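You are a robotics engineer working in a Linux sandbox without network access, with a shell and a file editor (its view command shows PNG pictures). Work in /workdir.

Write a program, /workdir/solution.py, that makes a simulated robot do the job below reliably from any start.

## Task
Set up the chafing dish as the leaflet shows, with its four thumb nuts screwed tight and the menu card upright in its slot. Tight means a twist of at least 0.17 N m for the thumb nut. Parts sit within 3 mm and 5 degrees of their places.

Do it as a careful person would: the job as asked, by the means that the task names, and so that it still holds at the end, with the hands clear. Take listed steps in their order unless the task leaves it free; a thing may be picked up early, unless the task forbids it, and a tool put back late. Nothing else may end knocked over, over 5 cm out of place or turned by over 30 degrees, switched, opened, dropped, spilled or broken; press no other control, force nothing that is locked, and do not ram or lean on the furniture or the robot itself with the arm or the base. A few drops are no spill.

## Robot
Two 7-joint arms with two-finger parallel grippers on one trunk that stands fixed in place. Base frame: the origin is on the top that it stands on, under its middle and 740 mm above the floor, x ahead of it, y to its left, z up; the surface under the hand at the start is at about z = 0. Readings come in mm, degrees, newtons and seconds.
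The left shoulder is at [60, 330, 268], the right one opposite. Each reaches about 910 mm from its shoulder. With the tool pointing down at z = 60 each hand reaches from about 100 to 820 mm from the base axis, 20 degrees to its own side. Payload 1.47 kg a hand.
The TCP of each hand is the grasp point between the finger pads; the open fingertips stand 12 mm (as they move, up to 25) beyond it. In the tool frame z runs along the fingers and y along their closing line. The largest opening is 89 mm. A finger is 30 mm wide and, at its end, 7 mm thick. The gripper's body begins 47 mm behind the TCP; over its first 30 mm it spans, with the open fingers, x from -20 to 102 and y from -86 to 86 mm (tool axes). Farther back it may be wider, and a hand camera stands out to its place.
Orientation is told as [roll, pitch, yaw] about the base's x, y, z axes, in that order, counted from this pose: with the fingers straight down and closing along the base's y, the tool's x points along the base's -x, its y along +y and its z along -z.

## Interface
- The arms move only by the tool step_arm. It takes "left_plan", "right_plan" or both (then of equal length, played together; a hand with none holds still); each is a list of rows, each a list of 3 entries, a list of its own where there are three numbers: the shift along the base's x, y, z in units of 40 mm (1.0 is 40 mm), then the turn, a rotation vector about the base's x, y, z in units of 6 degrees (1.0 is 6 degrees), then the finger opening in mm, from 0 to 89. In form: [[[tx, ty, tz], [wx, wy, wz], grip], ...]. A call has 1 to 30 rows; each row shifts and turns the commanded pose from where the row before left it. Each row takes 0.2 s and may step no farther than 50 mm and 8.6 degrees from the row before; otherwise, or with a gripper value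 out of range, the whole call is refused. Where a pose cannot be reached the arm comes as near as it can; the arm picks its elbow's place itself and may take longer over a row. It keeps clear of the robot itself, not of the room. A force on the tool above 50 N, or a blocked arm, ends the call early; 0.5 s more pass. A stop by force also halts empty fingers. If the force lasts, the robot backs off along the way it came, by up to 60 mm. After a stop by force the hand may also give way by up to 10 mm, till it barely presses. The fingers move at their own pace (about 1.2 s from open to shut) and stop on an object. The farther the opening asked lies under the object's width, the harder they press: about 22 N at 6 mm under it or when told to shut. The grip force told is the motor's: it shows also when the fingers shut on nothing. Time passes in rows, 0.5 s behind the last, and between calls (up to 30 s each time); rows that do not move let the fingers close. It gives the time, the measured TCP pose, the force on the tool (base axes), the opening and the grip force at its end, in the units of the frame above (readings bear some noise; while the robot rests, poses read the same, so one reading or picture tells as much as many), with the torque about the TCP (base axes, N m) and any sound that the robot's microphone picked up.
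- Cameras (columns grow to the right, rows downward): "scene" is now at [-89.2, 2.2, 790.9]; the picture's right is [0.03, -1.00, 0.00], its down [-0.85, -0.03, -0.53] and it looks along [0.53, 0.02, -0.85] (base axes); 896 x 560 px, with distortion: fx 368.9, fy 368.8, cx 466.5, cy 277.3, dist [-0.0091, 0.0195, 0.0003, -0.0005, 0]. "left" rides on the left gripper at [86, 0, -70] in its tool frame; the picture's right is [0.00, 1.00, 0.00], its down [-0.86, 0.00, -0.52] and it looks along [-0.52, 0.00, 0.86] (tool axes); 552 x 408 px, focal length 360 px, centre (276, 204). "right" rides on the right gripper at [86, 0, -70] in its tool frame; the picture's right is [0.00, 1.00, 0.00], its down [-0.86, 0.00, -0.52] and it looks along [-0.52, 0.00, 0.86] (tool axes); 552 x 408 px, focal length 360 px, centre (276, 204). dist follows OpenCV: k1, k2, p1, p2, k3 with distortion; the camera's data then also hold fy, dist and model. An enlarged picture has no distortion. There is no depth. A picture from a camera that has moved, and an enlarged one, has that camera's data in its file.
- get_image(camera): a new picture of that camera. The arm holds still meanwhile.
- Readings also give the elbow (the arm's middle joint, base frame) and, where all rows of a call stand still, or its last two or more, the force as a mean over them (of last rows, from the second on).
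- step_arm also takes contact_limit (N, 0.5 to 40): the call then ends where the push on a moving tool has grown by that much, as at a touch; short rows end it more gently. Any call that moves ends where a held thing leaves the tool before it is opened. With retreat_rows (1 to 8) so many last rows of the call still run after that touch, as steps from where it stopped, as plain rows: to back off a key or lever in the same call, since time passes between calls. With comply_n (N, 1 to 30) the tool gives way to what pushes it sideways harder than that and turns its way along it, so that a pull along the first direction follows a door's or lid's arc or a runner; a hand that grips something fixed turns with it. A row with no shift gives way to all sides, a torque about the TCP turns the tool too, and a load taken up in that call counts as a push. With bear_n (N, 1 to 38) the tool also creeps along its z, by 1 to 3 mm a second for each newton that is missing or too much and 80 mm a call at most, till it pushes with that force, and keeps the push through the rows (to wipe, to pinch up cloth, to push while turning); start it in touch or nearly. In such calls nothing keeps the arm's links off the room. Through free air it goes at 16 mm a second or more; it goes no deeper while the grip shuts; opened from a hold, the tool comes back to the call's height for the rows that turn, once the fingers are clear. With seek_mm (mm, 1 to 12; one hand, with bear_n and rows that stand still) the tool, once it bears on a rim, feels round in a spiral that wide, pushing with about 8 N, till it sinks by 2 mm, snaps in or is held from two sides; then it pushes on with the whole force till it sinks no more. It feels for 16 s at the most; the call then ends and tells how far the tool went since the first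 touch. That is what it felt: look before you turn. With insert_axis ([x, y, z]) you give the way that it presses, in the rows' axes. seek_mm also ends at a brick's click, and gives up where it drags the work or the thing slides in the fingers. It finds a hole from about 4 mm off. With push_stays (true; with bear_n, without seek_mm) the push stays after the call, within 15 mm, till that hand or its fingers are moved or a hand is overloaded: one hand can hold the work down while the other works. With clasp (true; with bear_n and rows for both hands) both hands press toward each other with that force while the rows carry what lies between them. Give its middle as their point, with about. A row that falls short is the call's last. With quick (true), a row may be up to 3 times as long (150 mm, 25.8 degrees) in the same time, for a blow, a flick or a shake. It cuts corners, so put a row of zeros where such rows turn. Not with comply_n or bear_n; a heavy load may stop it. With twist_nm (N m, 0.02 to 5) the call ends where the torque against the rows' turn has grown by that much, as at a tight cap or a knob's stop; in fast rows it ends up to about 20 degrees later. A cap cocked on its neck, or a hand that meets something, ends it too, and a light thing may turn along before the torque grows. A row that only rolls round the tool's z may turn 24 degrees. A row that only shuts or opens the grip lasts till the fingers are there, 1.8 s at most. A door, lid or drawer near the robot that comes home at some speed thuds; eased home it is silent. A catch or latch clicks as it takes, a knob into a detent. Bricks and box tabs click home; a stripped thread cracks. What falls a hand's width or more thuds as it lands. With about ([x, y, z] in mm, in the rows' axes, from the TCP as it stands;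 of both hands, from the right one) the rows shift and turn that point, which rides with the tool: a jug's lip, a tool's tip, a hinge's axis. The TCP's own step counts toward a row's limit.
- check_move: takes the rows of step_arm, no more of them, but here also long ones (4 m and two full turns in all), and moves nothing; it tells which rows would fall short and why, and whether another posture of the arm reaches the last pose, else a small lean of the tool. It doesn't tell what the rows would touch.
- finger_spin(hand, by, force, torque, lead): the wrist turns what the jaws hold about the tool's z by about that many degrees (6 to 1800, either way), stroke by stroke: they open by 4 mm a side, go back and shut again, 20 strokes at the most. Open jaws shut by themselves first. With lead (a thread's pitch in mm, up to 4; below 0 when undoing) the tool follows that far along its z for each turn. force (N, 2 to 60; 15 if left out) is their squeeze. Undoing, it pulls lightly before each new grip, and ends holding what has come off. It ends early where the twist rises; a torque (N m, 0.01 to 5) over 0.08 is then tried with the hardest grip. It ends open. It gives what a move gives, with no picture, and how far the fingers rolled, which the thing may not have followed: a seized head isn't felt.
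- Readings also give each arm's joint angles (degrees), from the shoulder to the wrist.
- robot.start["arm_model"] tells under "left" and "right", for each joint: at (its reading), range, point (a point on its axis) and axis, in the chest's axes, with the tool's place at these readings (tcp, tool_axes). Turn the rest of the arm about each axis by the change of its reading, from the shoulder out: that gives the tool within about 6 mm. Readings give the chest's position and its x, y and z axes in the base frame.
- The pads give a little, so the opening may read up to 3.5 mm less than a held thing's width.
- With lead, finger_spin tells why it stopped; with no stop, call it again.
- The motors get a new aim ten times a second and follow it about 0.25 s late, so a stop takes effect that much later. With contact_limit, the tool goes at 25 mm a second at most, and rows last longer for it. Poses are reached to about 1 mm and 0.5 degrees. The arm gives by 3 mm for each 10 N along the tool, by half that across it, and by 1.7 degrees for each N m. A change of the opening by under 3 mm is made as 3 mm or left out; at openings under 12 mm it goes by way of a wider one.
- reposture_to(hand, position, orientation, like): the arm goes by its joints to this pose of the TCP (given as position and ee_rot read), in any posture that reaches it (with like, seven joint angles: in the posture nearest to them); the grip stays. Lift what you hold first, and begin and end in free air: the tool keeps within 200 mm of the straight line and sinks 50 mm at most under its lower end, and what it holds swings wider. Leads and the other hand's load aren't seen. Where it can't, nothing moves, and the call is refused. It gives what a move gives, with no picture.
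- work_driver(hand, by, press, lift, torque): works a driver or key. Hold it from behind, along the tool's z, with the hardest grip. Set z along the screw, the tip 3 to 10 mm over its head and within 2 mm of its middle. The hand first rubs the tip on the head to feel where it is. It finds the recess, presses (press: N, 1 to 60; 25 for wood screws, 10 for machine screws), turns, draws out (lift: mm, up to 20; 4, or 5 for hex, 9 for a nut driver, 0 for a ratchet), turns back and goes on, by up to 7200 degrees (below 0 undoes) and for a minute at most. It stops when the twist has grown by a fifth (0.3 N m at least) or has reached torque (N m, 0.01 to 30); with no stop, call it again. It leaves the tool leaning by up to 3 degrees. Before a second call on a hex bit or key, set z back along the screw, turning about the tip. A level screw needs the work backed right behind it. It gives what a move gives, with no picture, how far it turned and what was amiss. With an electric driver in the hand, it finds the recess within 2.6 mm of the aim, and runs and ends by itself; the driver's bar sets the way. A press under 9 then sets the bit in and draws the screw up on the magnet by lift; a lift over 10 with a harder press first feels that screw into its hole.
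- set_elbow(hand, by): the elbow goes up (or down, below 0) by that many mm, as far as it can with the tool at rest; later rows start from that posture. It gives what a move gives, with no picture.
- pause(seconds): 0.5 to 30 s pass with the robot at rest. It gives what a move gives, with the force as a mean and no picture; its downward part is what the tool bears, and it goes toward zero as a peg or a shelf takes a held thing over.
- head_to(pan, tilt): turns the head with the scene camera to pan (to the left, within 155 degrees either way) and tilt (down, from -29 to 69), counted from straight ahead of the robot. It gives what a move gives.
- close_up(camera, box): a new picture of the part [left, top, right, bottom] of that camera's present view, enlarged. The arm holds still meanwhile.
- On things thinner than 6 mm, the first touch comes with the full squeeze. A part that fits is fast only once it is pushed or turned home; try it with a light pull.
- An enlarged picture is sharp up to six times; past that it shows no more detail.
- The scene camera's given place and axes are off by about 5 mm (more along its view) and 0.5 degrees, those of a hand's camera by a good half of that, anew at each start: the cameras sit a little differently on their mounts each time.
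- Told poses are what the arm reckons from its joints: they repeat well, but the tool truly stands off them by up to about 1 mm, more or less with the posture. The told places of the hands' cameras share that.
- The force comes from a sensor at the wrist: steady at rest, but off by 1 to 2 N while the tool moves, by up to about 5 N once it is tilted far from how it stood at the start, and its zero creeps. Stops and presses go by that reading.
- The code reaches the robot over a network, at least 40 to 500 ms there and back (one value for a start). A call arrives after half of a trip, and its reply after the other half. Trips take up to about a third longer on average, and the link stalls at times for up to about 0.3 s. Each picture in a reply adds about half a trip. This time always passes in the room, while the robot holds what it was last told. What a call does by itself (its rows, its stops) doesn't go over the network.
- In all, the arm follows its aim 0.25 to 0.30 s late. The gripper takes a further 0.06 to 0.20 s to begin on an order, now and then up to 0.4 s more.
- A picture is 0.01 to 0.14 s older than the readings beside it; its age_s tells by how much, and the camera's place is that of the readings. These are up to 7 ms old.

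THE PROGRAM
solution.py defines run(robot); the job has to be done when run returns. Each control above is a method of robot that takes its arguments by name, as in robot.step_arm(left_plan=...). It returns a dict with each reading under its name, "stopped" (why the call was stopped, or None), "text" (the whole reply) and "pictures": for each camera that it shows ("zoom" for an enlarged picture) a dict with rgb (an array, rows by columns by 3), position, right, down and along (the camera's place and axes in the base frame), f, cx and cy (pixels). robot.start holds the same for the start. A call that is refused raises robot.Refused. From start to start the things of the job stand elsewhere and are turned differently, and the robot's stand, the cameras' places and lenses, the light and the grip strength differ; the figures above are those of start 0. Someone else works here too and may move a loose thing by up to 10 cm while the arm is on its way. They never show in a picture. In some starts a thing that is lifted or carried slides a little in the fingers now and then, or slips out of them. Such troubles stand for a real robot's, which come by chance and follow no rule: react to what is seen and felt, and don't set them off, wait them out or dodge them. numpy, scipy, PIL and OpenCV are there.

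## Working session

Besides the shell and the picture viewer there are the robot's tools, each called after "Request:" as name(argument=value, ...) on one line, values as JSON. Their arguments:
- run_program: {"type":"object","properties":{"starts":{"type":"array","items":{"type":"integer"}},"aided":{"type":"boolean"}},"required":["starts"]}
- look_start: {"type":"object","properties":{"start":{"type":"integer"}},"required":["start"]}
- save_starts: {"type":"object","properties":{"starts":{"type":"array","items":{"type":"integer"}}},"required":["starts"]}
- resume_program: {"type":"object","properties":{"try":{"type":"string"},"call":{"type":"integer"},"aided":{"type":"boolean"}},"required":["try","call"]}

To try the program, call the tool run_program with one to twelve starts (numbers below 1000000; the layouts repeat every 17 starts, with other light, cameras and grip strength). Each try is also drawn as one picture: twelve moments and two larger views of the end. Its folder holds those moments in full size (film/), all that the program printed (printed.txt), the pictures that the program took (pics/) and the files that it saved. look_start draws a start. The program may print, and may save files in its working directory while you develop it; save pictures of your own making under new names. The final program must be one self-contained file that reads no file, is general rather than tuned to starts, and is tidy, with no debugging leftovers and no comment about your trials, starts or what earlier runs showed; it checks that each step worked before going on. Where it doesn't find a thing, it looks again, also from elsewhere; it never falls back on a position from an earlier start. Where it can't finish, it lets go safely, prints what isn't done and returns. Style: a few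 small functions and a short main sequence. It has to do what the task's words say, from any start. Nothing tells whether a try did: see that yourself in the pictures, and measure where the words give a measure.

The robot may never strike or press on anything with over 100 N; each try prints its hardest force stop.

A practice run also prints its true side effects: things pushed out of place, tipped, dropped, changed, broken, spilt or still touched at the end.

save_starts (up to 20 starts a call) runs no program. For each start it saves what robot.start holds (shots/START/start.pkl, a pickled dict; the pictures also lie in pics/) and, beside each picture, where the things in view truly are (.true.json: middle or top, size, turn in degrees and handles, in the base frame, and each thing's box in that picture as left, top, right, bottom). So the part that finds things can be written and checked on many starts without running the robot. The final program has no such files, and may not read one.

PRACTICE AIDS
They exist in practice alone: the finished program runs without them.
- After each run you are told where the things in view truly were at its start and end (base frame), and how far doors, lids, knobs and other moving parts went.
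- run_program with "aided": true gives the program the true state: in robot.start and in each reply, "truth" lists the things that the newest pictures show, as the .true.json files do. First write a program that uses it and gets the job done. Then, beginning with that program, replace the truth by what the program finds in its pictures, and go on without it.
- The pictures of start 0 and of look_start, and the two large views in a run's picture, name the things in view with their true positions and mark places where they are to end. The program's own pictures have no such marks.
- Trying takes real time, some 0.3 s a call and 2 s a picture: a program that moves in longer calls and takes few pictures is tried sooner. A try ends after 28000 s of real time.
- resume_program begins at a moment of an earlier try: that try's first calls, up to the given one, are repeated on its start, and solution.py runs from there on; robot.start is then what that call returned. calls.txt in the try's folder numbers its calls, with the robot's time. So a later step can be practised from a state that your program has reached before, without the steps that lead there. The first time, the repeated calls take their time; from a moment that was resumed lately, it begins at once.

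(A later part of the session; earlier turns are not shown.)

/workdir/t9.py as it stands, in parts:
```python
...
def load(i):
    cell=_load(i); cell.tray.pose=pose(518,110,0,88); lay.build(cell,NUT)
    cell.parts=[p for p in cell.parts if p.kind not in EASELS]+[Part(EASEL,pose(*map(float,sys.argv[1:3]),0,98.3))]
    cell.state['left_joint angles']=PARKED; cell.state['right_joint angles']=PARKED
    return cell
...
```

```bash
cd /workdir && cat src/b_parts.py | sed -n 1,293p
```

```text
# ---------------------------------------------------------------- the kit

GREY, YELLOW = 0, 1


def edge_rows(points, tangents, sign, channel):
    """Edge samples; sign tells whether the inside is higher (1) or lower (-1) in the channel, or either (0)."""
    tangents = tangents / norm(tangents, axis=1)[:, None]
    return np.c_[points, tangents, np.full(len(points), sign), np.full(len(points), channel)]


def outline(corners, count, sign, channel=GREY):
    """Samples spread evenly round a polygon that runs anticlockwise as the camera sees it."""
    sides = np.roll(corners, -1, 0) - corners
    lengths = norm(sides, axis=1)
    along = (np.arange(count) + 0.5) / count * lengths.sum()
    i = np.searchsorted(lengths.cumsum(), along)
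    part = 1 - (lengths.cumsum()[i] - along) / lengths[i]
    return edge_rows(corners[i] + part[:, None] * sides[i], sides[i], sign, channel)


def oblong(width, depth, z, x=0, y=0):
    return np.array([[x + a * width / 2, y + b * depth / 2, z] for a, b in ((-1, -1), (1, -1), (1, 1), (-1, 1))])


def slim_outline(width, depth, z, sign, channel=GREY, y=0):
    """Samples round a slim oblong, with enough of them on its ends."""
    return outline(oblong(2 * depth, depth, z, y=y), 24, sign, channel) * np.r_[width / depth / 2, np.ones(7)]


def circle(radius, z, x=0, y=0):
    a = np.radians(np.arange(0, 360, 10))
    return np.c_[x + radius * np.cos(a), y + radius * np.sin(a), np.full(len(a), z)]


def rounded(width, depth, z, radius):
    ring = circle(radius, z)
    return ring + np.sign(ring.round(6)) * [width / 2 - radius, depth / 2 - radius, 0]


def block(width, depth, foot, top, x=0, y=0, frame=EYE):
    return frame @ pose(x, y, (foot + top) / 2), np.array([width, depth, top - foot]) / 2


def disc(radius, foot, top, x=0):
    return [block(1.9 * radius, 1.1 * radius, foot, top, frame=pose(x, yaw=yaw)) for yaw in (0, 60, 120)]


def walls(width, depth, thick, foot, top, x=0, y=0):
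    return ([block(thick, depth, foot, top, x + s * (width - thick) / 2, y) for s in (-1, 1)]
            + [block(width, thick, foot, top, x, y + s * (depth - thick) / 2) for s in (-1, 1)])


@dataclass(eq=False)
class Hold:
    """A way to take a part: the tool's pose in the part's frame, and the width between the pads."""
    grasp: np.ndarray
    width: float
    cost: float
    berth: float = 14                               # the fingers come down open by this much more
    entry: float = 0                                # the hand goes in and out by this much along its fingers

    @property
    def outside(self):
        return self.grasp @ pose(z=-self.entry)


@dataclass(eq=False)
class Kind:
    name: str
    size: float
    period: int                                     # it looks the same after this turn; 0 if round
    edges: list
    solids: list
    hulls: list = field(default_factory=list)       # convex bodies seen by their silhouettes
    holds: list = field(default_factory=list)
    drags: list = field(default_factory=list)       # holds for sliding it along
    twins: list = field(default_factory=list)       # poses in which it looks nearly the same
    topples: int = 40                               # the most that it may lean after a fall
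    droop: float = 0                                # how far its free end may sag in the fingers
    vague: float = 1                                # its true edges may lie this far from the ones given
    tint: float = -1                                # the least yellowness of its middle

    @property
    def box(self):
        """The middle and the half sizes of a box round it."""
        corners = Part(self, EYE).corners
        return (corners.min(0) + corners.max(0)) / 2, np.ptp(corners, axis=0) / 2

    @property
    def span(self):
        return 2 * norm(self.box[1])


@dataclass(eq=False)
class Part:
    kind: Kind
    pose: np.ndarray
    base: "Part" = None                             # the part that it sits in or on
    lost: bool = False
    nudges: int = 0

    @property
    def root(self):
        return self.base.root if self.base else self

    @property
    def solids(self):
        return [(self.pose @ frame, half) for frame, half in self.kind.solids]

    @property
    def corners(self):
        return np.vstack([apply(frame, list(product(*zip(-half, half)))) for frame, half in self.solids])

    @property
    def middle(self):
        return apply(self.pose, self.kind.box[0])

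    def moved(self, move):
        return Part(self.kind, move @ self.pose)


def turns_of(kind):
    """The turns about its upright axis after which a part looks the same."""
    return range(0, 360, kind.period or 15)


def nearest_like(kind, T, near):
    """Of the poses in which a part looks as it does at T, the one that is turned least from `near`."""
    return min((T @ pose(yaw=yaw) for yaw in turns_of(kind)), key=lambda like: norm(turn_between(like, near)))


def fingertip(gap):
    """How far the fingertips stand beyond the TCP at this opening."""
    return np.sqrt(55 ** 2 - (gap / 2 - 9) ** 2) - 30


def pad_reach(tilt):
    """How far a tilted pad reaches under its middle."""
    return 15 * (abs(np.cos(np.radians(tilt))) + abs(np.sin(np.radians(tilt))))


def hold_at(pads, width, cost):
    return Hold(pads @ DOWN @ pose(z=15 - fingertip(width)), width, cost)


def from_above(x, y, low, yaw, width, cost=0):
    """Holds at several tilts, in which the fingers reach down to the level `low`."""
    return [hold_at(pose(x, y, low + pad_reach(tilt), yaw, tilt), width, cost + 0.8 * abs(tilt))
            for tilt in range(-48, 49, 12)]


def all_round(low, width, step=15, cost=0):
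    return [hold for yaw in range(0, 360, step) for hold in from_above(0, 0, low, yaw, width, cost)]


def both_ways(x, y, low, yaw, width, cost=0):
    return [hold for s, flip in product((-1, 1), (0, 180))
            for hold in from_above(s * x, s * y, low, yaw + flip, width, cost)]


def slanted(levels, tilt, width):
    """Holds that keep the fingers off the table when the part lies on its +x side."""
    return [hold_at(pose(min(0, width / 2 - 1 - pad_reach(tilt)), 0, z, 0, tilt + more) @ pose(yaw=flip), width,
                    45 + 4 * i + abs(more) / 2)
            for i, z in enumerate(levels) for more in (0, -8, 8) for flip in (0, 180)]


def varied(holds, move=EYE, cost=0, berth=14):
    return [Hold(move @ hold.grasp, hold.width, hold.cost + cost, berth) for hold in holds]


def tight(holds, move=EYE, cost=0):
    """The holds, and at a higher cost the same with the fingers barely open."""
    return varied(holds, move, cost) + varied(holds, move, cost + 25, 8)


def lying(width, levels, length=None):
    """Holds for taking a part that lies on its +x side out of a tight place: across it, or by its ends."""
    low = max(1.5, width / 2 - 10)
    holds = both_ways(0, 0, low, 0, width)[:18] + (both_ways(0, 0, low, 90, length)[:18] if length else [])
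    return [hold for z in levels for hold in tight(holds, pose(width / 2, 0, z, pitch=-90), 100 + abs(z - levels[0]))]


def upside_down(level, width):
    """Holds for laying a round part that stands on its head on its side."""
    return [hold for yaw in range(0, 360, 30) for hold in varied(slanted([level], -135, width), pose(yaw=yaw))]


def scooping(nut):
    """Holds for taking a nut, however it lies, out of a tight place; the flatter ones reach in under the frame."""
    floor = inv(nut.pose) @ pose(*nut.middle[:2], max(0, nut.corners[:, 2].min()))
    return [replace(hold_at(floor @ pose(yaw=yaw) @ pose(off, 0, 3 + pad_reach(tilt), 0, tilt), 22,
                            100 + 0.8 * abs(tilt) + 4 * abs(off)), entry=abs(tilt))
            for yaw, tilt, off in product(range(0, 360, 15), range(-48, 73, 12), (0, -7, 7))]


SOCKETS = [(137 * a, 60 * b) for a, b in CORNERS]
SLOT = pose(0, -102, 12)
BOARD = pose(roll=60) @ pose(y=151.5)
FLANGE = outline(oblong(236, 166, 46), 140, 1)
KNURL = np.vstack([edge_rows(circle(12.4, z), circle(0, 1), 0, GREY) for z in (2.5, 5, 7.5, 10)]
                  + [outline(circle(radius, 0), 24, 0) for radius in (2.8, 3.5, 4.2)])
CAN_UPENDED = pose(z=39.5, roll=180)

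TRAY = Kind(
    "burner tray", 310, 360,
    edges=[outline(oblong(310, 202, 12, y=-11), 144, 1), slim_outline(80, 12.8, 24, 1, YELLOW, -102)]
    + [outline(oblong(16.6, 16.6, 34, x, y), 8, -1) for x, y in SOCKETS]
    + [outline(circle(30.5, 24, x), 12, -1) for x in (-55, 55)],
    solids=[block(310, 202, 0, 12, y=-11)] + walls(80, 12.8, 4, 12, 24, y=-102)
    + [wall for x, y in SOCKETS for wall in walls(24.6, 24.6, 4, 12, 34, x, y)],
    drags=both_ways(0, 0, 14, 90, 56), twins=[pose(y=-22, yaw=180)])
CAN = Kind(
    "fuel can", 58, 0,
    edges=[outline(circle(27.75, 39.8), 36, 0), outline(circle(29.4, 4.5), 32, -1, YELLOW),
           outline(circle(29.4, 35), 32, 1, YELLOW)],
    solids=disc(29, 0, 40),
    holds=all_round(17, 58) + slanted([21], -90, 58) + lying(58, [21], 42) + upside_down(4, 58)
    + tight(all_round(17, 58, 30), pose(z=42, roll=180), 100),
    topples=100)
LEG = Kind(
    "leg", 60, 90,
    edges=[outline(oblong(15.7, 15.7, 100), 20, 0)],
    hulls=[(np.r_[oblong(15.8, 15.8, 0), oblong(15.8, 15.8, 100)], 40, 0, GREY),
           (np.r_[circle(3.1, 104), circle(3.1, 120.2), circle(2.1, 121.2)], 12, 0, GREY)],
    solids=[block(16, 16, 0, 100), block(6, 6, 100, 121)],
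    holds=all_round(64, 16, 90) + all_round(79, 16, 90, 6) + slanted([80, 95, 62], -45, 16)
    + slanted([50, 25, 75], -90, 16) + lying(16, [50, 30, 70, 10, 90]),
    twins=[pose(yaw=30), pose(yaw=60), pose(z=100, roll=180)], topples=120)
FRAME = Kind(
    "pan frame", 306, 180,
    edges=[outline(oblong(306, 178, 12), 160, 1), outline(oblong(223, 153, 12), 120, -1)]
    + [outline(circle(3.9, 12, x, y), 8, -1) for x, y in SOCKETS],
    solids=[block(41.5, 178, 0, 12, x=s * 132.25) for s in (-1, 1)]
    + [block(223, 12.5, 0, 12, y=s * 82.75) for s in (-1, 1)],
    holds=[hold for (low, cost), off in product(((-8, 0), (0.7, 4)), (0, -12, 12))
           for hold in both_ways(132.25, off, low, 90, 41.5, cost + 2 * abs(off))
           + both_ways(off, 82.75, low, 0, 12.5, cost + 2 * abs(off) + 50)],
    drags=[hold for off in (0, -30, 30, -60, 60) for hold in both_ways(132.25, off, 3, 90, 41.5, abs(off) / 6)],
    topples=64)
NUT = Kind(
    "thumb nut", 25, 0,
    edges=[outline(circle(10.65, 17.25), 16, 0), outline(circle(12.15, 12.45), 16, 0), outline(circle(4.4, 0), 12, 0)],
    hulls=[(np.r_[circle(12.3, 0), circle(12.3, 12.45), circle(10.65, 17.25), circle(3, 20)], 32, 1, YELLOW)],
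    solids=disc(12.5, 0, 12.5) + disc(10.7, 12.5, 17.5),
    holds=all_round(2.5, 24.5) + slanted([18], -45, 24.5) + slanted([7], -90, 24.5) + upside_down(-2.5, 24.5),
    twins=[pose(z=20, roll=180)], topples=180, tint=0.33)
PAN = Kind(
    "water pan", 236, 180,
    edges=[FLANGE[abs(FLANGE[:, 1]) > 26], outline(rounded(215.4, 145.4, 46, 5), 100, -1)],
    solids=walls(220, 150, 3, 0, 43) + walls(236, 166, 11, 43, 46) + [block(220, 150, 0, 3)]
    + [block(4, 50, 46, 70, x=s * 116) for s in (-1, 1)],
    holds=both_ways(116, 0, 48, 90, 4),
    drags=both_ways(116, 0, 48, 90, 4) + both_ways(0, 77.5, 34, 0, 11, 10), topples=88, droop=70)
DISH = Kind(
    "food dish", 138, 180,
    edges=[outline(rounded(95, 131, 63.5, 7), 56, -1)],
    hulls=[(np.r_[rounded(99, 135, 4, 9), rounded(101.5, 137.5, 63.5, 10)], 72, 1, GREY)],
    solids=walls(102, 138, 3.5, 0, 64) + [block(102, 138, 0, 3)],
    holds=both_ways(49, 0, 46, 90, 4) + both_ways(0, 67, 46, 0, 4, 30)
    + [hold for a, b in CORNERS for hold in from_above(49 * a, 43 * b, 46, 90 * b, 4, 8)],
    drags=both_ways(0, 67, 50, 0, 4), topples=88)
LID = Kind(
    "dish lid", 138, 180,
    edges=[outline(oblong(100, 138, 10.5), 72, 1)],
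    hulls=[(np.r_[circle(12, 20), circle(12, 30)], 20, -1, GREY)],
    solids=[block(100, 138, 8, 11), block(90, 126, 0, 8)] + disc(12, 11, 31),
    holds=all_round(14, 24), drags=all_round(14, 24), topples=64)
CARD = Kind(
    "menu card", 70, 180,
    edges=[slim_outline(69, 4, 55, 1)],
    hulls=[(np.r_[oblong(70, 4, 0), oblong(70, 4, 55)], 48, 1, GREY)],
    solids=[block(70, 4, 0, 55)],
    holds=varied(all_round(43, 4, 180) + all_round(46, 4, 180, 10) + all_round(49, 4, 180, 30), berth=30))
RACK = Kind(
    "rack", 320, 360,
    edges=[outline(oblong(190, 36, 25, x=-75), 60, 1), outline(oblong(130, 36, 5, x=85), 40, 1)],
    solids=[block(320, 36, 0, 5, x=-10), block(190, 36, 5, 25, x=-75), block(86, 18, 5, 17, x=95)],
    twins=[pose(-150, yaw=180)])
EASEL, TIPPED_EASEL = EASELS = [Kind(
    "leaflet", 426, 360,
    edges=[outline(apply(T @ BOARD, oblong(426, 304, 0)), 72, 1),
           outline(apply(T, oblong(426, 192, 3, y=96.5)), 48, 1)],
    solids=[block(426, 304, -3, 0, frame=T @ BOARD), block(426, 192, 0, 3, y=96.5, frame=T)],
    drags=[Hold(T @ BOARD @ pose(x, 142, -1.5, roll=90) @ pose(yaw=flip), 3, 0, 40)
           for x, flip in product(range(-170, 171, 85), (0, 180))],
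    vague=6) for T in (pose(y=-96.5), pose(y=-132, roll=-98.9) @ pose(y=-193))]

IN_RACK = [Part(CARD, pose(95, 0, 5))] + [Part(LEG, pose(-50 * i, 0, 5)) for i in range(4)]
KIT = {TRAY: 1, RACK: 1, FRAME: 1, PAN: 1, DISH: 2, LID: 2, CAN: 2, NUT: 4}
```

```bash
cd /workdir && ls shots | head -30; ls shots/15 shots/15/pics; python -c "
import json
d=json.load(open('shots/15/pics/000_scene.true.json'))
for t in (d if isinstance(d,list) else d.get('things',d)): print(t)
" | cut -c1-220; ls runs/051_start273 | head
```

```text
0
1
10
11
12
13
14
15
16
2
3
4
5
6
7
8
9
shots/15:
pics
start.pkl

shots/15/pics:
000_left.json
000_left.png
000_left.true.json
000_right.json
000_right.png
000_right.true.json
000_scene.json
000_scene.png
000_scene.true.json
{'name': 'burner tray', 'centre': [545.0, -101.0, 17.0], 'size': [310.0, 202.0, 34.0], 'yaw': 133.0, 'tilt': 0, 'foot_top_z': [0.0, 34.0]}
{'name': 'square leg', 'centre': [782.0, -59.0, 66.0], 'size': [16.0, 16.0, 121.0], 'yaw': 144.0, 'tilt': 0, 'foot_top_z': [5.0, 126.0], 'box': [470, 94, 480, 128]}
{'name': 'square leg', 'centre': [742.0, -30.0, 66.0], 'size': [16.0, 16.0, 121.0], 'yaw': 144.0, 'tilt': 0, 'foot_top_z': [5.0, 126.0], 'box': [458, 106, 468, 130]}
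{'name': 'square leg', 'centre': [701.0, -1.0, 66.0], 'size': [16.0, 16.0, 121.0], 'yaw': 144.0, 'tilt': 0, 'foot_top_z': [5.0, 126.0], 'box': [446, 118, 456, 132]}
{'name': 'fuel can', 'centre': [427.0, 259.0, 21.0], 'size': [58.0, 58.0, 42.0], 'yaw': 123.0, 'tilt': 0, 'foot_top_z': [0.0, 42.0], 'box': [311, 236, 344, 269]}
{'name': 'fuel can', 'centre': [362.0, 341.0, 21.0], 'size': [58.0, 58.0, 42.0], 'yaw': 120.0, 'tilt': 0, 'foot_top_z': [0.0, 42.0], 'box': [263, 264, 299, 298]}
{'name': 'pan frame', 'centre': [872.0, -249.0, 6.0], 'size': [306.0, 178.0, 12.0], 'yaw': 136.0, 'tilt': 0, 'foot_top_z': [0.0, 12.0], 'box': [481, 66, 565, 126]}
{'name': 'water pan', 'centre': [717.0, -405.0, 35.0], 'size': [236.0, 166.0, 70.0], 'yaw': 127.0, 'tilt': 0, 'foot_top_z': [0.0, 70.0], 'box': [624, 109, 680, 176]}
{'name': 'food dish', 'centre': [294.0, 28.0, 32.0], 'size': [102.0, 138.0, 64.0], 'yaw': -140.0, 'tilt': 0, 'foot_top_z': [0.0, 64.0], 'box': [394, 279, 482, 349]}
{'name': 'dish lid', 'centre': [386.0, 123.0, 16.0], 'size': [100.0, 138.0, 31.0], 'yaw': -143.0, 'tilt': 0, 'foot_top_z': [0.0, 31.0], 'box': [351, 239, 423, 307]}
{'name': 'food dish', 'centre': [131.0, 147.0, 32.0], 'size': [102.0, 138.0, 64.0], 'yaw': -111.0, 'tilt': 0, 'foot_top_z': [0.0, 64.0], 'box': [320, 342, 410, 441]}
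{'name': 'dish lid', 'centre': [251.0, 241.0, 16.0], 'size': [100.0, 138.0, 31.0], 'yaw': -143.0, 'tilt': 0, 'foot_top_z': [0.0, 31.0], 'box': [281, 295, 372, 375]}
{'name': 'menu card', 'centre': [585.0, 86.0, 32.0], 'size': [70.0, 4.0, 55.0], 'yaw': 144.0, 'tilt': 9, 'foot_top_z': [5.0, 60.0], 'box': [400, 184, 409, 205]}
{'name': 'thumb nut', 'centre': [558.0, 186.0, 10.0], 'size': [25.0, 25.0, 20.0], 'yaw': 126.0, 'tilt': 0, 'foot_top_z': [0.0, 20.0], 'box': [363, 201, 375, 213]}
{'name': 'thumb nut', 'centre': [498.0, 200.0, 10.0], 'size': [25.0, 25.0, 20.0], 'yaw': 141.0, 'tilt': 0, 'foot_top_z': [0.0, 20.0], 'box': [354, 222, 367, 235]}
{'name': 'thumb nut', 'centre': [507.0, 134.0, 10.0], 'size': [25.0, 25.0, 20.0], 'yaw': 103.0, 'tilt': 0, 'foot_top_z': [0.0, 20.0], 'box': [385, 218, 397, 231]}
calls.txt
film
film.png
pics
printed.txt
ready.pkl
solution.py
```

View /workdir/shots/15/pics/000_scene.png

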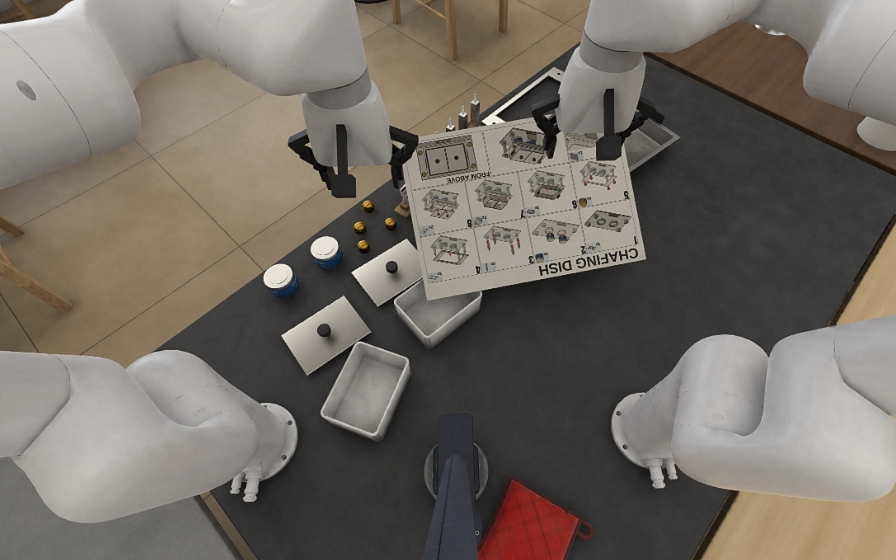

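```bash
cd /workdir && python /tmp/m.py; sed -n 600,606p runs/051_start273/calls.txt | cut -c1-400; cat src/e_robot.py
```

```text
frame pan dish lid dish lid card can can | lid-dish
271 [1.2 0.6 0.7 2.5 1.5 0.7 3.1 0.2 0.2] 2.2 1.0
272 [0.9 0.9 1.1 0.6 1.3 0.8 0.6 0.5 0.7] 1.4 2.0
273 [1.1 2.  4.9 0.9 2.2 0.4 1.2 0.6 0.7] 4.0 2.0
274 [0.8 1.1 2.3 2.3 1.3 1.8 0.7 0.7 0.7] 0.0 1.0
275 [0.7 1.  2.4 0.8 2.1 1.1 1.  1.  1.5] 2.0 1.0
276 [0.7 1.3 2.1 1.6 0.5 0.9 0.7 0.9 0.8] 1.4 1.0
277 [1.8 1.5 1.1 0.5 1.3 2.3 0.4 1.  1.5] 1.0 1.0
278 [1.5 0.5 1.3 0.9 0.8 0.8 2.8 0.9 0.8] 1.4 0.0
279 [1.3 1.1 0.6 1.4 0.9 1.9 1.3 0.9] 1.0 1.0
280 [2.1 0.5 1.7 1.7 1.6 0.9 1.  0.8 0.7] 0.0 1.0
281 [0.4 1.3 2.  1.1 0.3 1.1 0.7 1.5] 1.0 1.0
600 1414.8 s close_up
601 1416.2 s step_arm
602 1421.9 s step_arm
603 1423.4 s step_arm
604 1424.8 s step_arm
605 1426.2 s step_arm
606 1427.5 s reposture_to
# ---------------------------------------------------------------- the robot

SWIVELS = (0, -20, 20, -30, -40, 40, -50, -60, 60)
STRIDE = np.array([60, 90, 70, 90, 50, 70, 110])     # the most that each joint turns in one move
PARKED = np.array([26, -16, -45, 105, -11, 85, 0.0])


@dataclass
class Access:
    """A way to a tool pose: the posture in which the arm arrives over it."""
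    cost: float
    joints: np.ndarray


class Arm:
    def __init__(self, cell, name):
        self.cell, self.name, self.side = cell, name, SIDES[name]
        self.mount, self.opening, self.width = EYE, 89, 0
        self.load, self.carried = None, EYE             # the part in the hand, and its pose in the tool's frame

    def read(self, what):
        return np.array(self.cell.state[f"{self.name}_{what}"], float)

    @property
    def tool(self):
        return pose(*self.read("position"), *self.read("ee_rot")[::-1]) @ DOWN

    @property
    def joints(self):
        return self.read("joint angles")

    @property
    def gap(self):
        return float(self.read("finger_gap"))

    @property
    def solids(self):
        balls = placed_balls(self.side, self.joints, np.vstack([ARM_BALLS, hand_balls(self.gap)[-8:]]))
        return [(shifted(EYE, *centre), np.full(3, 0.8 * radius)) for centre, radius in zip(*balls)]

    @property
    def fingers(self):
        return finger_solids(self.tool, self.gap)

    def room(self, but=()):
        others = [solid for arm in self.cell.arms if arm is not self for solid in arm.solids]
        return Room(FURNITURE + others + self.cell.solids(but=(self.load, *but)))

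    def order(self, control, **arguments):
        reply = self.cell.call(control, **{name: value for name, value in arguments.items() if value is not None})
        if self.load:
            self.load.pose = self.tool @ self.carried
            if self.gap < self.width - 2.5:
                raise Trouble(f"the {self.load.kind.name} has slipped")
        return reply

    def slide(self, T, gap=None, pace=20, pivot=None, **options):
        """Takes the tool to pose T, the TCP or `pivot` going straight; tells why it was stopped, if it was."""
        self.opening = self.opening if gap is None else float(np.clip(gap, 0, 89))
        shift, turn = T[:3, 3] - self.tool[:3, 3], turn_between(self.tool, T)
        count = int(np.clip(np.ceil(max(norm(shift) / pace, norm(turn) / 3)), 1, 30))
        if pivot is not None:
            shift, options["about"] = apply(T @ inv(self.tool), pivot) - pivot, (pivot - self.tool[:3, 3]).tolist()
        rows = [[(shift / 40 / count).tolist(), (turn / 6 / count).tolist(), self.opening]] * count
        return self.order("step_arm", **{f"{self.name}_plan": rows}, **options)["stopped"]

    def stay(self, count=1, gap=None, **options):
        """Rows that stand still, to work the fingers or to press."""
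        self.opening = self.opening if gap is None else float(np.clip(gap, 0, 89))
        rows = [[[0, 0, 0], [0, 0, 0], self.opening]] * count
        return self.order("step_arm", **{f"{self.name}_plan": rows}, **options)

    def access(self, T, gap, rise, room, margin=0.3):
        """The best posture for coming down to tool pose T from `rise` above it; None if there is none."""
        hand, play, ways = hand_balls(gap), np.inf, []
        for height in np.unique(np.linspace(0, rise, 5)):
            play = min(play, room.clearance(apply(backed(T, height), hand[:, 1:4]), hand[:, 4]))
            if play <= margin:
                return None
        for swivel in SWIVELS:
            low = solve_joints(self.side, T, swivel)
            high = None if low is None else solve_joints(self.side, backed(T, rise), swivel, low)
            if high is not None:
                free = min(room.clearance(*placed_balls(self.side, joints, ARM_BALLS)) for joints in (low, high))
                strain = max(0, 65 - min(low[3], high[3])) + max(0, abs(low[6]) - 120) / 3 + max(0, 30 - low[5])
                cramp = 6 * max(0, 2.5 - play) + max(0, 40 - free) / 2 + 8 * max(0, 12 - free)
                if free > -6:
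                    ways.append(Access(abs(swivel) / 4 + strain / 2 + cramp, high))
                if free > 40:
                    break
        return min(ways, key=lambda way: way.cost, default=None)

    def route(self, goal):
        """Postures that lead from here to `goal`, with the hand and its load well clear of things; None if none do."""
        room, start = self.room(), self.joints
        hand = np.vstack([hand_balls(self.gap)] + ([load_balls(self.load.kind, self.carried)] if self.load else []))
        lifts = sorted(product((0, 3, 7, 12, 22, 40), repeat=2), key=sum)
        for margin, rolls_late, (first, last) in product((25, 12, 3, -8), (False, True), lifts):
            balls = np.vstack([ARM_BALLS + [0, 0, 0, 0, min(margin, 0)], hand + [0, 0, 0, 0, max(margin, 1)]])
            unrolled = np.r_[goal[:6], start[6]] if rolls_late else goal
            path = [start, raised(start, first), raised(unrolled, last), raised(goal, last), goal]
            steps = list(enumerate(postures_along(path, [2.5] * 6 + [8])[:-1]))
            caught = room.clearance(*placed_balls(self.side, start, balls)) - 3 if margin < 0 else 0
            if all(room.clearance(*placed_balls(self.side, joints, balls)) > min(0, caught + 2 * i)
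                   for i, joints in steps[::3] + steps):
                return postures_along(path, STRIDE)
        return None

    def reposture(self, joints, halvings=2):
        """Goes to the posture, in halves if the robot finds no way there in one go."""
        T = link_frames(self.side, joints)[TOOL]
        angles = Rotation.from_matrix((T @ DOWN)[:3, :3]).as_euler("xyz", degrees=True)
        try:
            stopped = self.order("reposture_to", hand=self.name, position=T[:3, 3].tolist(),
                                 orientation=angles.tolist(), like=joints.tolist())["stopped"]
            if stopped:
                raise Trouble(f"the {self.name} arm was stopped: {stopped}")
        except Refusal:
            if not halvings:
                raise
            for half in ((self.joints + joints) / 2, joints):
                self.reposture(half, halvings - 1)

    def travel(self, goal):
        route = self.route(goal)
        if route is None:
            raise Trouble(f"the {self.name} arm has no free path")
        for joints in route:
            self.reposture(joints)

    @property
    def parked(self):
        return distance(self.tool, link_frames(self.side, PARKED)[TOOL]) < 10

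    def park(self):
        if not self.parked:
            self.travel(PARKED)
            self.stay(gap=max(self.opening, 70))

    def look(self, points=None):
        """A picture from this hand, enlarged on the points if any are given."""
        box = zoom_box(self.tool @ CAMERA, 360, np.array([276, 204]), np.array([552, 408]), points)
        data = self.order("close_up", camera=self.name, box=box)["pictures"]["zoom"]
        return Picture(data, self.mount, self.fingers)

    def viewpoint(self, point, span, yaws=range(0, 360, 30), facing=(0, 0, 0)):
        """A posture that has the camera look down at the point from `span` away; None if there is none."""
        room, ways = self.room(), []
        for slant, yaw in product((15, 30, 0, 45), yaws):
            eye = pose(*point, yaw, 31.1 - slant) @ DOWN @ CAMERA
            eye[:3, 3] = point - span * eye[:3, 2]
            way = self.access(eye @ inv(CAMERA), 89, 0, room)
            if way and room.clearance(*placed_balls(self.side, way.joints, hand_balls(89))) > 25:
                poor_view = abs(slant - 15) / 2 - 15 * pose(yaw=yaw)[:3, 0] @ facing
                ways.append((way.cost + poor_view + abs(way.joints - self.joints).max() / 20, way.joints))
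        ways = sorted(ways, key=itemgetter(0))[:4]
        return next((joints for _, joints in ways if self.route(joints) is not None), None)


def zoom_box(eye, f, centre, size, points):
    """The part of a camera's view that holds the points."""
    if points is None:
        return [0, 0, *size.tolist()]
    local = apply(inv(eye), points)
    pixels = (local[:, :2] / np.maximum(local[:, 2:], 1) * f + centre).clip(0, size)
    half = size / 2 * np.clip(((np.ptp(pixels, axis=0) + 16) / size).max(), 0.25, 1)
    middle = ((pixels.min(0) + pixels.max(0)) / 2).clip(half, size - half)
    return [*(middle - half).tolist(), *(middle + half).tolist()]


class Cell:
    """The robot, and what it knows of the things on the table."""

    def __init__(self, robot):
        self.robot, self.state, self.parts = robot, dict(robot.start), []
        self.arms = [Arm(self, name) for name in SIDES]
        self.mount, self.head = EYE, robot.start["pictures"]["scene"]
        self.before = None                              # the last picture of the table with nothing amiss
        self.spots = []                                 # the loose parts as they stood at first

    def call(self, control, **arguments):
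        try:
            reply = getattr(self.robot, control)(**arguments)
        except self.robot.Refused as refusal:
            raise Refusal(f"{control} was refused: {refusal}") from None
        self.state.update(reply)
        return reply

    @property
    def tray(self):
        return self.of(TRAY)[0]

    def of(self, kind):
        return [part for part in self.parts if part.kind is kind]

    def group(self, part):
        """The parts that move as one with this part, the lowest first."""
        return [part.root] + [other for other in self.parts if other.base and other.root is part.root]

    def solids(self, but=()):
        return [solid for part in self.parts if part not in but for solid in part.solids]

    def park(self, but=None):
        for arm in self.arms:
            if arm is not but:
                arm.park()

    def look(self, points):
        """A picture from the head, enlarged on the points."""
        head = self.head
        box = zoom_box(from_axes(head["right"], head["down"], head["along"], head["position"]), head["f"],
                       np.array([head["cx"], head["cy"]]), np.array(head["rgb"].shape[1::-1]), points)
        data = self.call("close_up", camera="scene", box=box)["pictures"]["zoom"]
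        return Picture(data, self.mount, [solid for arm in self.arms for solid in arm.solids + arm.fingers])
```

```bash
cd /workdir && sed 's/print(k,np.linalg.*/print(k,*[str(np.round(x,1)) for x in e])/' /tmp/m.py > /tmp/m2.py && python /tmp/m2.py; ls runs/051_start271/film; grep -l "menu card" runs/0[34]*/log.txt 2>/dev/null | tail -3; grep -n "def " dev.py
```

```text
frame pan dish lid dish lid card can can | lid-dish
271 [-1.2 -0.2] [-0.4  0.4] [0.1 0.7] [-2.   1.6] [0.6 1.3] [-0.2  0.7] [-0.6  3. ] [-0.1  0.2] [-0.1 -0.2]
272 [-0.8  0.4] [-0.8  0.4] [0.5 1. ] [ 0.4 -0.5] [0.7 1.1] [-0.7 -0.3] [-0.5  0.4] [-0.4 -0.3] [-0.6  0.3]
273 [-0.3 -1. ] [-0.3 -2. ] [-0.2 -4.9] [-0.4 -0.9] [-0.3 -2.2] [-0.3 -0.2] [ 1.2 -0. ] [0.6 0.1] [ 0.7 -0.1]
274 [-0.7 -0.4] [-0.  -1.1] [ 1.4 -1.8] [ 1.4 -1.8] [ 0.7 -1.1] [ 0.  -1.8] [ 0.7 -0.2] [ 0.6 -0.4] [-0.6 -0.4]
275 [-0.6  0.3] [0.1 1. ] [-2.1  1. ] [-0.7 -0.4] [-1.3  1.6] [-0.5  1. ] [-0.9  0.3] [-0.1  1. ] [-1.1  1. ]
276 [-0.6  0.4] [ 0.7 -1.1] [ 1.2 -1.7] [-0.2 -1.6] [-0.5  0.2] [0.3 0.9] [-0.7  0.3] [-0.9 -0. ] [-0.4 -0.6]
277 [ 1.4 -1.1] [ 1.5 -0.1] [ 0.9 -0.7] [-0.1 -0.5] [-0.1 -1.3] [-0.3 -2.3] [0.3 0.1] [ 1.  -0.4] [-0.1 -1.5]
278 [-1.1  1. ] [-0.4  0.3] [ 1.  -0.8] [-0.4 -0.8] [0.4 0.8] [0.4 0.8] [1.  2.6] [ 0.2 -0.9] [-0.2  0.8]
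279 [-1.2  0.3] [-0.5  1. ] [0.2 0.5] [-0.5  1.2] [-0.5  0.8] [-1.2  1.5] [1.2 0.5] [-0.7  0.6]
280 [-1.2 -1.6] [ 0.3 -0.4] [-0.1 -1.7] [-0.1 -1.7] [-1.5  0.5] [-0.9 -0.3] [-0.8 -0.5] [-0.1 -0.8] [-0.7  0.2]
281 [0.  0.4] [-0.8  1. ] [0.8 1.8] [0.2 1. ] [-0.2 -0.2] [ 0.6 -0.9] [0.4 0.6] [0.  1.5]
00_0s.png
01_62s.png
02_87s.png
03_156s.png
04_216s.png
05_301s.png
06_387s.png
07_575s.png
08_979s.png
09_1330s.png
10_1478s.png
11_1666s.png
runs/046_start243/log.txt
runs/046_start245/log.txt
runs/046_start247/log.txt
8:def log(*a):
12:def fmt(T):
16:    def __init__(s,robot): s.r=robot; s.start=robot.start; s.Refused=robot.Refused; s.t0=time.time(); s.keep(robot.start)
17:    def keep(s,r):
20:    def __getattr__(s,name):
21:        def f(**k):
40:def draw(im,pic,parts,col,solids=()):
44:def init(s,data,*a,**k):
49:def fit(*a,**k):
52:def near(part,truth):
58:def refit(cell,parts,pictures,*a,**k):
73:def pack(parts): return [dict(vars(p),kind='tipped' if p.kind is P.EASELS[1] else p.kind.name,base=parts.index(p.base) if p.base in parts else None) for p in parts]
74:def unpack(ps):
80:def save(cell,name):
87:def load(robot,path):
95:def guard(fn):
96:    def run(robot):
101:def resume(robot):
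113:def plan_move(cell,parts,goal,*a,**k):
120:def detect(cell,group,picture,area,*a,**k):
131:def _print(*a): log('== PRINT',*a)
133:def short(kind): return kind.name.split()[-1]
134:def job(cell,until=None):
149:def full(until=None):
151:    def run(robot):
154:def resumed(until=None):
156:    def run(robot):
161:def carry(arm,goal,rise):
178:def truths(kind,pics):
181:def search_anyhow(kind,pictures,point,*a):
185:def make_out(cell,part,point):
195:def changed_places(cell,part,picture):
203:def check_load(arm,more=()):
205:    def spy(*a): pics.append(look(*a)); return pics[-1]
206:    def spy2(*a): pics.append(head(*a)); return pics[-1]
219:def nospin():
223:def start(): return int(os.getcwd().split('_start')[-1].split('_')[0])
```

View /workdir/runs/051_start271/film.png

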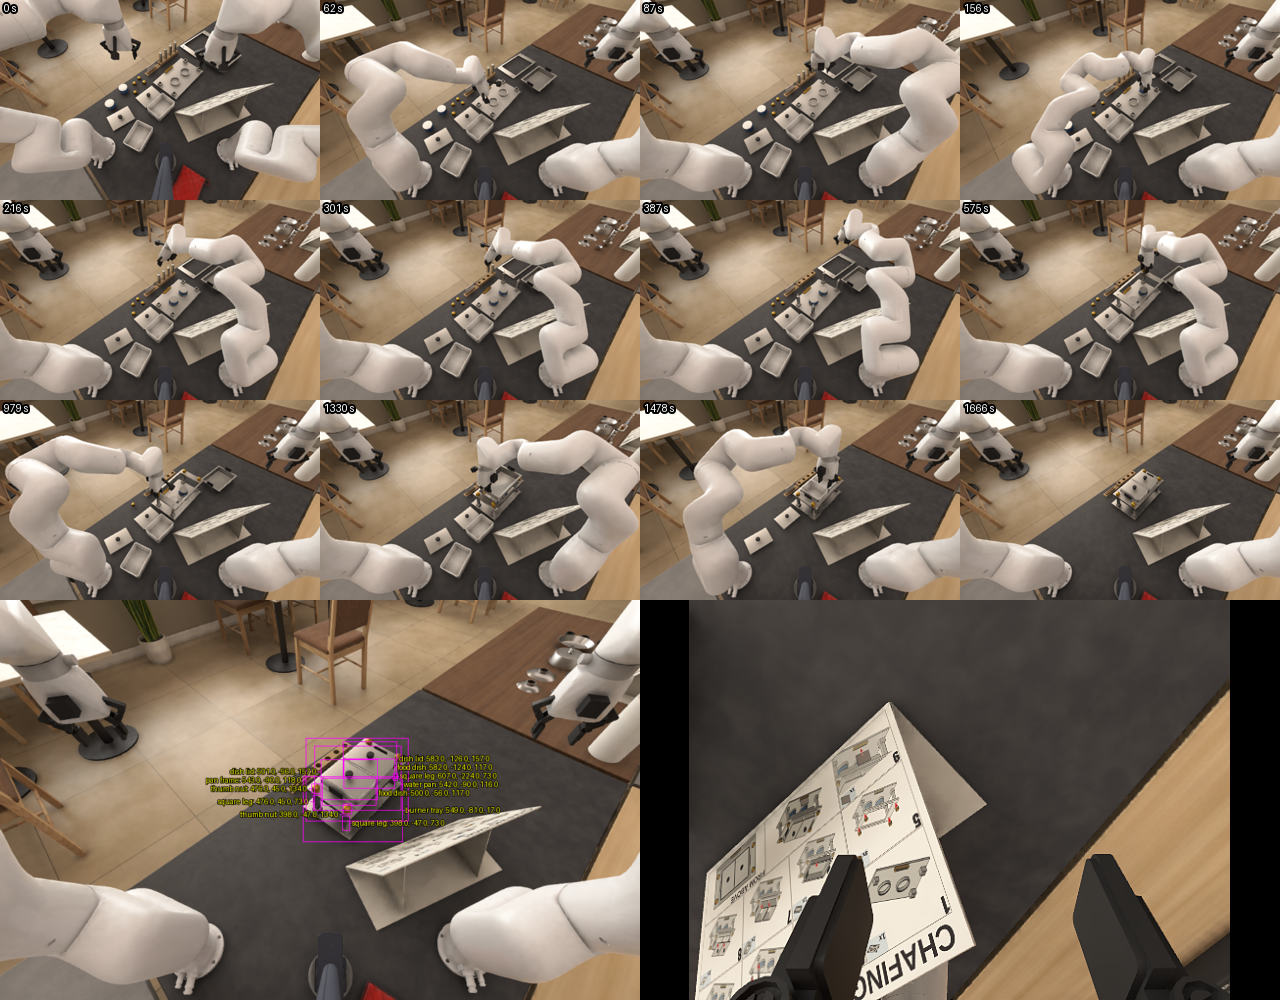

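```bash
cd /workdir && cat t12.py; cat pp.py; for r in 271 278 272; do tail -32 runs/051_start$r/calls.txt | awk '{printf "%s:%s ", $1, $4}'; echo; done
```

```text
import rp,dev,pl,lay,glob,json,sys,re
import prog as P
from prog import *
dev.log=lambda *a:None
def letters(run):
    F=pl.pics(run); calls=[l.split() for l in open(f'runs/{run}/calls.txt')]
    return ' '+''.join(('H' if json.load(open(F[int(c[0])][:-3]+'json'))['position'][2]>700 else 'P') if int(c[0]) in F else c[-1][0] for c in calls)
def place(arm,d,gap):
    T=from_axes(d['right'],d['down'],d['along'],d['position'])@inv(CAMERA)
    q=next((q for s in SWIVELS if (q:=solve_joints(arm.side,T,s)) is not None),None)
    arm.cell.state.update({f'{arm.name}_position':T[:3,3],f'{arm.name}_ee_rot':Rotation.from_matrix((T@DOWN)[:3,:3]).as_euler('xyz',degrees=True),f'{arm.name}_finger_gap':gap})
    if q is not None: arm.cell.state[f'{arm.name}_joint angles']=q
def scene(run):
    """cell, arm, and the call numbers of the card's two hover looks"""
    c0=rp.ready(run); k=int(run.split('start')[1])%17; F=pl.pics(run); L=letters(run)
    m=list(re.finditer('ssPsr+(PPH)s+(PPH)',L))[-1]; g,a,b=m.start()+2,m.start(1),m.start(2)
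    cell=lay.load(k); cell.mount,cell.head=c0.mount,c0.head; cell.tray.pose=c0.tray.pose@pose(y=38*(k in(1,5,13)))
    while len(cell.of(NUT))<4: cell.parts.append(Part(NUT,EYE))
    lay.build(cell,CARD); card=cell.of(CARD)[0]; d=rp.data(F[g]); best=None
    if norm((np.array(d['position'])-card.middle))>260: return None
    seat=leaning_seat(cell)[1]; plan=plan_move(cell,[card],seat.pose,seat.rise); arm=plan.arm
    arm.mount=c0.arms[cell.arms.index(arm)].mount; place(arm,d,4)
    arm.carried=inv(arm.tool)@card.pose; arm.carried[1,3]=0; card.pose=arm.tool@arm.carried
    s=refit(cell,[card],[Picture(d,arm.mount,arm.fingers)],[2,2,.01,.5,.05,2],finger_axes(arm),4)
    w=rp.data(F[a]); stand=cell.group(cell.tray); h=Picture(rp.data(F[a+2]),cell.mount)
    f=max((fit_from(pose(*y*cell.tray.pose[:2,1]),stand,[Picture(w,arm.mount),h],ON_TABLE,None,[],6) for y in (-38,-30,0,30,38)),key=QUALITY); move_all(stand,f.move)
    arm.load,arm.carried,card.base,arm.width=card,inv(arm.tool)@card.pose,None,4
    return cell,arm,a,b,s.quality if s else 0,F
def one(run):
    r=scene(run)
    if not r: return run+' no card'
    cell,arm,a,b,q,F=r; out=f'{run} L{int(run.split("start")[1])%17:2d} {arm.name[0]} grip q{q:.2f}'; first=arm.carried
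    for n in (a,b):
        d=rp.data(F[n+1]); place(arm,d,4); arm.load.pose=arm.tool@arm.carried
        arm.look=lambda *x:Picture(d,arm.mount,arm.fingers); cell.look=lambda *x:Picture(rp.data(F[n+2]),cell.mount,[s for a in cell.arms for s in a.solids+a.fingers])
        try: P.sight(arm,Picture(rp.data(F[n]),arm.mount,arm.fingers),20)
        except Trouble: out+=' nosight'
        del dev.LAST[1:]
        try: P.check_load(arm)
        except Trouble as e: out+=' TROUBLE'
        fs=dev.LAST[2:]
        if len(sys.argv)>1:
            p=arm.look(); dev.draw(p.im,p,[arm.load],(0,0,255),cell.solids([arm.load])); cv2.imwrite(f'v/c_{run}_{n}.png',p.im[:,176:376])
        out+=f' | #{n} as-is {fs[0].quality:.2f} n{fs[0].count} fits{len(fs)} best {max(f.quality for f in fs):.2f} {dev.fmt(inv(first)@arm.carried)}'
    return out
if __name__=='__main__':
    from multiprocessing import Pool
    for l in Pool(2).imap(one,sys.argv[1:] or [f.split('/')[1] for f in sorted(glob.glob('runs/04[579]*/ready.pkl'))]): print(l,flush=True)
"""pp.py RUN A B: list calls with camera; pp.py RUN m n1 n2..: montage of a pure run's pictures"""
import sys,glob,os,json,cv2,numpy as np
run=sys.argv[1]; calls=[l.split() for l in open(f'runs/{run}/calls.txt')]; pc=[int(c[0]) for c in calls if c[-1] in('close_up','get_image')]
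fs=sorted((f for f in glob.glob(f'runs/{run}/pics/*.png') if '/000_' not in f),key=lambda f:int(os.path.basename(f).split('_')[0])); F=dict(zip(pc,fs))
if sys.argv[2]=='m':
    ims=[]; h=int(os.environ.get('H',340))
    for a in sys.argv[3:]:
        im=cv2.imread(F[int(a)]); im=cv2.resize(im,(im.shape[1]*h//im.shape[0],h),interpolation=cv2.INTER_AREA); cv2.putText(im,a,(4,16),0,.6,(0,255,255),2); ims.append(im)
    n=int(os.environ.get('N',3)); rows=[np.hstack(ims[i:i+n]) for i in range(0,len(ims),n)]; w=max(r.shape[1] for r in rows)
    cv2.imwrite('v/a.png',np.vstack([np.pad(r,((0,0),(0,w-r.shape[1]),(0,0))) for r in rows]))
else:
    print(*[f"{c[0]}{'H' if json.load(open(F[int(c[0])][:-3]+'json'))['position'][2]>700 else 'P'}" if int(c[0]) in F else c[-1][0] for c in calls if int(sys.argv[2])<=int(c[0])<=int(sys.argv[3])])
679:close_up 680:step_arm 681:reposture_to 682:close_up 683:close_up 684:close_up 685:step_arm 686:close_up 687:close_up 688:close_up 689:step_arm 690:step_arm 691:step_arm 692:step_arm 693:step_arm 694:reposture_to 695:reposture_to 696:step_arm 697:close_up 698:step_arm 699:step_arm 700:step_arm 701:step_arm 702:step_arm 703:step_arm 704:step_arm 705:step_arm 706:step_arm 707:close_up 708:close_up 709:reposture_to 710:step_arm 
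786:close_up 787:step_arm 788:reposture_to 789:close_up 790:close_up 791:close_up 792:step_arm 793:close_up 794:close_up 795:close_up 796:step_arm 797:step_arm 798:step_arm 799:step_arm 800:step_arm 801:step_arm 802:reposture_to 803:step_arm 804:close_up 805:step_arm 806:step_arm 807:step_arm 808:step_arm 809:step_arm 810:step_arm 811:step_arm 812:step_arm 813:step_arm 814:close_up 815:close_up 816:reposture_to 817:step_arm 
750:reposture_to 751:reposture_to 752:close_up 753:close_up 754:close_up 755:step_arm 756:close_up 757:close_up 758:close_up 759:step_arm 760:step_arm 761:step_arm 762:step_arm 763:step_arm 764:step_arm 765:reposture_to 766:reposture_to 767:step_arm 768:close_up 769:step_arm 770:step_arm 771:step_arm 772:step_arm 773:step_arm 774:step_arm 775:step_arm 776:step_arm 777:step_arm 778:close_up 779:close_up 780:reposture_to 781:step_arm 
```

```bash
cd /workdir && sed -n 1,72p dev.py; for f in runs/0[34]*/log.txt; do grep -h "menu card" $f | tail -1 | cut -c1-200; done | tail -30
```

```text
"""dev harness: logging proxy, overlays, state pickles"""
import sys,time,pickle,os,traceback,importlib
import warnings; warnings.simplefilter("ignore")
import numpy as np, cv2
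import prog as P
np.set_printoptions(precision=2,suppress=True,linewidth=200)
LOG=None; N=[0]; TRUTH={}
def log(*a):
    global LOG
    if LOG is None: LOG=open('log.txt','w')
    print(*a,file=LOG,flush=True)
def fmt(T):
    e=P.Rotation.from_matrix(T[:3,:3]).as_euler('xyz',degrees=True)
    return '(%.1f %.1f %.1f|%.1f %.1f %.1f)'%(*T[:3,3],*e)
class Proxy:
    def __init__(s,robot): s.r=robot; s.start=robot.start; s.Refused=robot.Refused; s.t0=time.time(); s.keep(robot.start)
    def keep(s,r):
        for t in r.get('truth') or []:
            if isinstance(t,dict): TRUTH.setdefault('last',[]).append(t)
    def __getattr__(s,name):
        def f(**k):
            N[0]+=1; d={}
            for a,v in k.items():
                if a.endswith('_plan'):
                    v2=np.array([r[0]+r[1] for r in v]).sum(0)*[40,40,40,6,6,6]; d[a[0]]=f'{len(v)}x{v2.round(1)} g{v[-1][2]:.0f}'
                elif a in('like','orientation','position','box'): d[a[:3]]=np.round(v).astype(int).tolist()
                else: d[a]=v
            head=f'#{N[0]} {name} '+' '.join(f'{a}={v}' for a,v in d.items())
            try: r=getattr(s.r,name)(**k)
            except s.r.Refused as e: log(head,'REFUSED',e); raise
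            h=k.get('hand') or ('left' if 'left_plan' in k else 'right' if 'right_plan' in k else None)
            TRUTH['last']=[]; s.keep(r)
            if h:
                extra=[l for l in r['text'].split('\n') if not any(l.startswith(p) for p in('time','left_','right_','chest','head pan','truth'))]
                if 'leant' in r['text']: log('== LEANT',r['text'].split('leant')[1].split('\n')[0])
                log(head,f"\n     t{r.get('time')}/{time.time()-s.t0:.0f}",r.get(h+'_position'),r.get(h+'_ee_rot'),'F',r.get(h+'_force'),'M',r.get(h+'_wrist_torque'),'gap',r.get(h+'_finger_gap'),r.get(h+'_finger_force'),*extra)
            else: log(head)
            return r
        return f
def draw(im,pic,parts,col,solids=()):
    for u,v in pic.edges(parts,solids)[1]:
        if abs(u)<5000 and abs(v)<5000: cv2.circle(im,(int((u-.5)*16),int((v-.5)*16)),14,col,-1,cv2.LINE_AA,4)
_init=P.Picture.__init__
def init(s,data,*a,**k):
    _init(s,data,*a,**k); s.im=data['rgb'][:,:,::-1].copy(); s.n=N[0]; s.args=({k:v for k,v in data.items()},a); s.truth=TRUTH.get('last') or []
P.Picture.__init__=init
_refit=P.refit; SAVE=[True]
_fit=P.fit; LAST=[None]
def fit(*a,**k):
    LAST[0]=_fit(*a,**k); LAST.append(LAST[0]); return LAST[0]
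P.fit=fit
def near(part,truth):
    c=P.apply(P.inv(part.pose),part.corners); c=P.apply(part.pose,(c.min(0)+c.max(0))/2)
    t=[a for a in truth if a.get('name','').endswith(part.kind.name)]
    if not t: return ''
    a=min(t,key=lambda a:P.norm(c-a['centre'])); per=part.kind.period or 1
    return f"err{(c-a['centre']).round(1)} yaw{(P.heading(part.pose[:3,0])-a['yaw']+per/2)%per-per/2:.1f} tilt{a['tilt']}"
def refit(cell,parts,pictures,*a,**k):
    before=[p.moved(P.EYE) for p in parts]; t=time.time()
    if SAVE[0]:
        os.makedirs('o',exist_ok=True)
        if SAVE[0]=='all': pickle.dump(dict(parts=pack(before),others=pack([p for p in cell.parts if p not in parts]),pics=[p.args for p in pictures],a=a,k=k),open(f'o/{N[0]:04d}_{parts[0].kind.name.split()[-1]}.pkl','wb'))
    del LAST[1:]; r=_refit(cell,parts,pictures,*a,**k); f=max(LAST[1:],key=P.QUALITY)
    after=[p.moved(f.move) for p in before]
    log('   fit',parts[0].kind.name,len(parts),'OK' if r else 'FAIL',f'q{f.quality:.2f} n{f.count}',fmt(after[0].pose),'d',after[0].pose[:3,3]-before[0].pose[:3,3],P.turn_between(P.EYE,f.move),near(after[0],pictures[-1].truth),f'{time.time()-t:.1f}s',*(['mount',fmt(f.mount)] if 'mount_spread' in k else []))
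    if SAVE[0]:
        for pic in pictures:
            draw(pic.im,pic,after,(0,0,255) if r else (255,0,255),cell.solids(but=parts)); cv2.imwrite(f'o/{pic.n:04d}.jpg',pic.im)
    return r
P.refit=refit
KINDS={k.name:k for k in vars(P).values() if isinstance(k,P.Kind)}
KINDS.update(junk=P.NUT,leaflet=P.EASELS[0],tipped=P.EASELS[1])
== PLAN menu card left 14 (2.0 0.0 70.1|0.0 12.0 0.0) [ 27.  10.   0. 117.   4.  41. -14.] 0.3
== PLAN menu card left 37 (3.9 0.0 71.5|0.0 24.0 0.0) [ 22.   9.   0. 122.  21.  28. -41.] 0.8
== PLAN menu card left 45 (3.9 0.0 74.5|0.0 24.0 0.0) [ 20.  14.   0. 115.  24.  34. -53.] 1.0
== PLAN menu card left 12 (2.0 0.0 70.1|0.0 12.0 0.0) [ 19.  15.   0. 110.   9.  45. -36.] 0.6
== PLAN menu card left 21 (0.0 0.0 70.6|0.0 0.0 0.0) [ 23.  21.   0.  99.   0.  61. -24.] 0.4
== FAILED the menu card doesn't get into its place
== FAILED the menu card doesn't get into its place
== FAILED the menu card doesn't get into its place
== FAILED the menu card doesn't get into its place
== DONE menu card call 865 t 1774.9
== FAILED the menu card doesn't get into its place
== DONE menu card call 752 t 1875.8
== DONE menu card call 848 t 1867.9
== DONE menu card call 719 t 1769.8
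== DONE menu card call 691 t 1645.2
== DONE menu card call 718 t 1542.3
== DONE menu card call 734 t 1715.9
== DONE menu card call 712 t 1762.2
== DONE menu card call 772 t 2132.0
== DONE menu card call 765 t 1624.7
== DONE menu card call 786 t 1757.0
== DONE menu card call 946 t 2010.7
== PLAN menu card left 12 (2.0 0.0 70.1|0.0 12.0 0.0) [ 20.  18.   0. 106.   7.  45. -27.] 0.2
== PLAN menu card left 40 (3.9 0.0 71.5|0.0 24.0 0.0) [ 27.   9.   0. 124.   9.  24. -17.] 0.7
== PLAN menu card left 44 (3.9 0.0 71.5|0.0 24.0 0.0) [  3.  38.   0.  75.  26.  66. -93.] 0.5
== PLAN menu card left 14 (2.0 0.0 70.1|0.0 12.0 0.0) [ 27.  11.   0. 117.   4.  41. -14.] 0.3
== PLAN menu card left 41 (3.9 0.0 71.5|0.0 24.0 0.0) [ 22.   9.   0. 123.  21.  28. -41.] 1.0
== PLAN menu card left 41 (3.9 0.0 71.5|0.0 24.0 0.0) [  3.  44.   0.  65.  25.  71. -95.] 0.8
== PLAN menu card left 12 (2.0 0.0 70.1|0.0 12.0 0.0) [ 18.  15.   0. 110.   8.  45. -33.] 0.7
== PLAN menu card left 12 (2.0 0.0 70.1|0.0 12.0 0.0) [ 19.  15.   0. 110.   9.  45. -36.] 0.2
```

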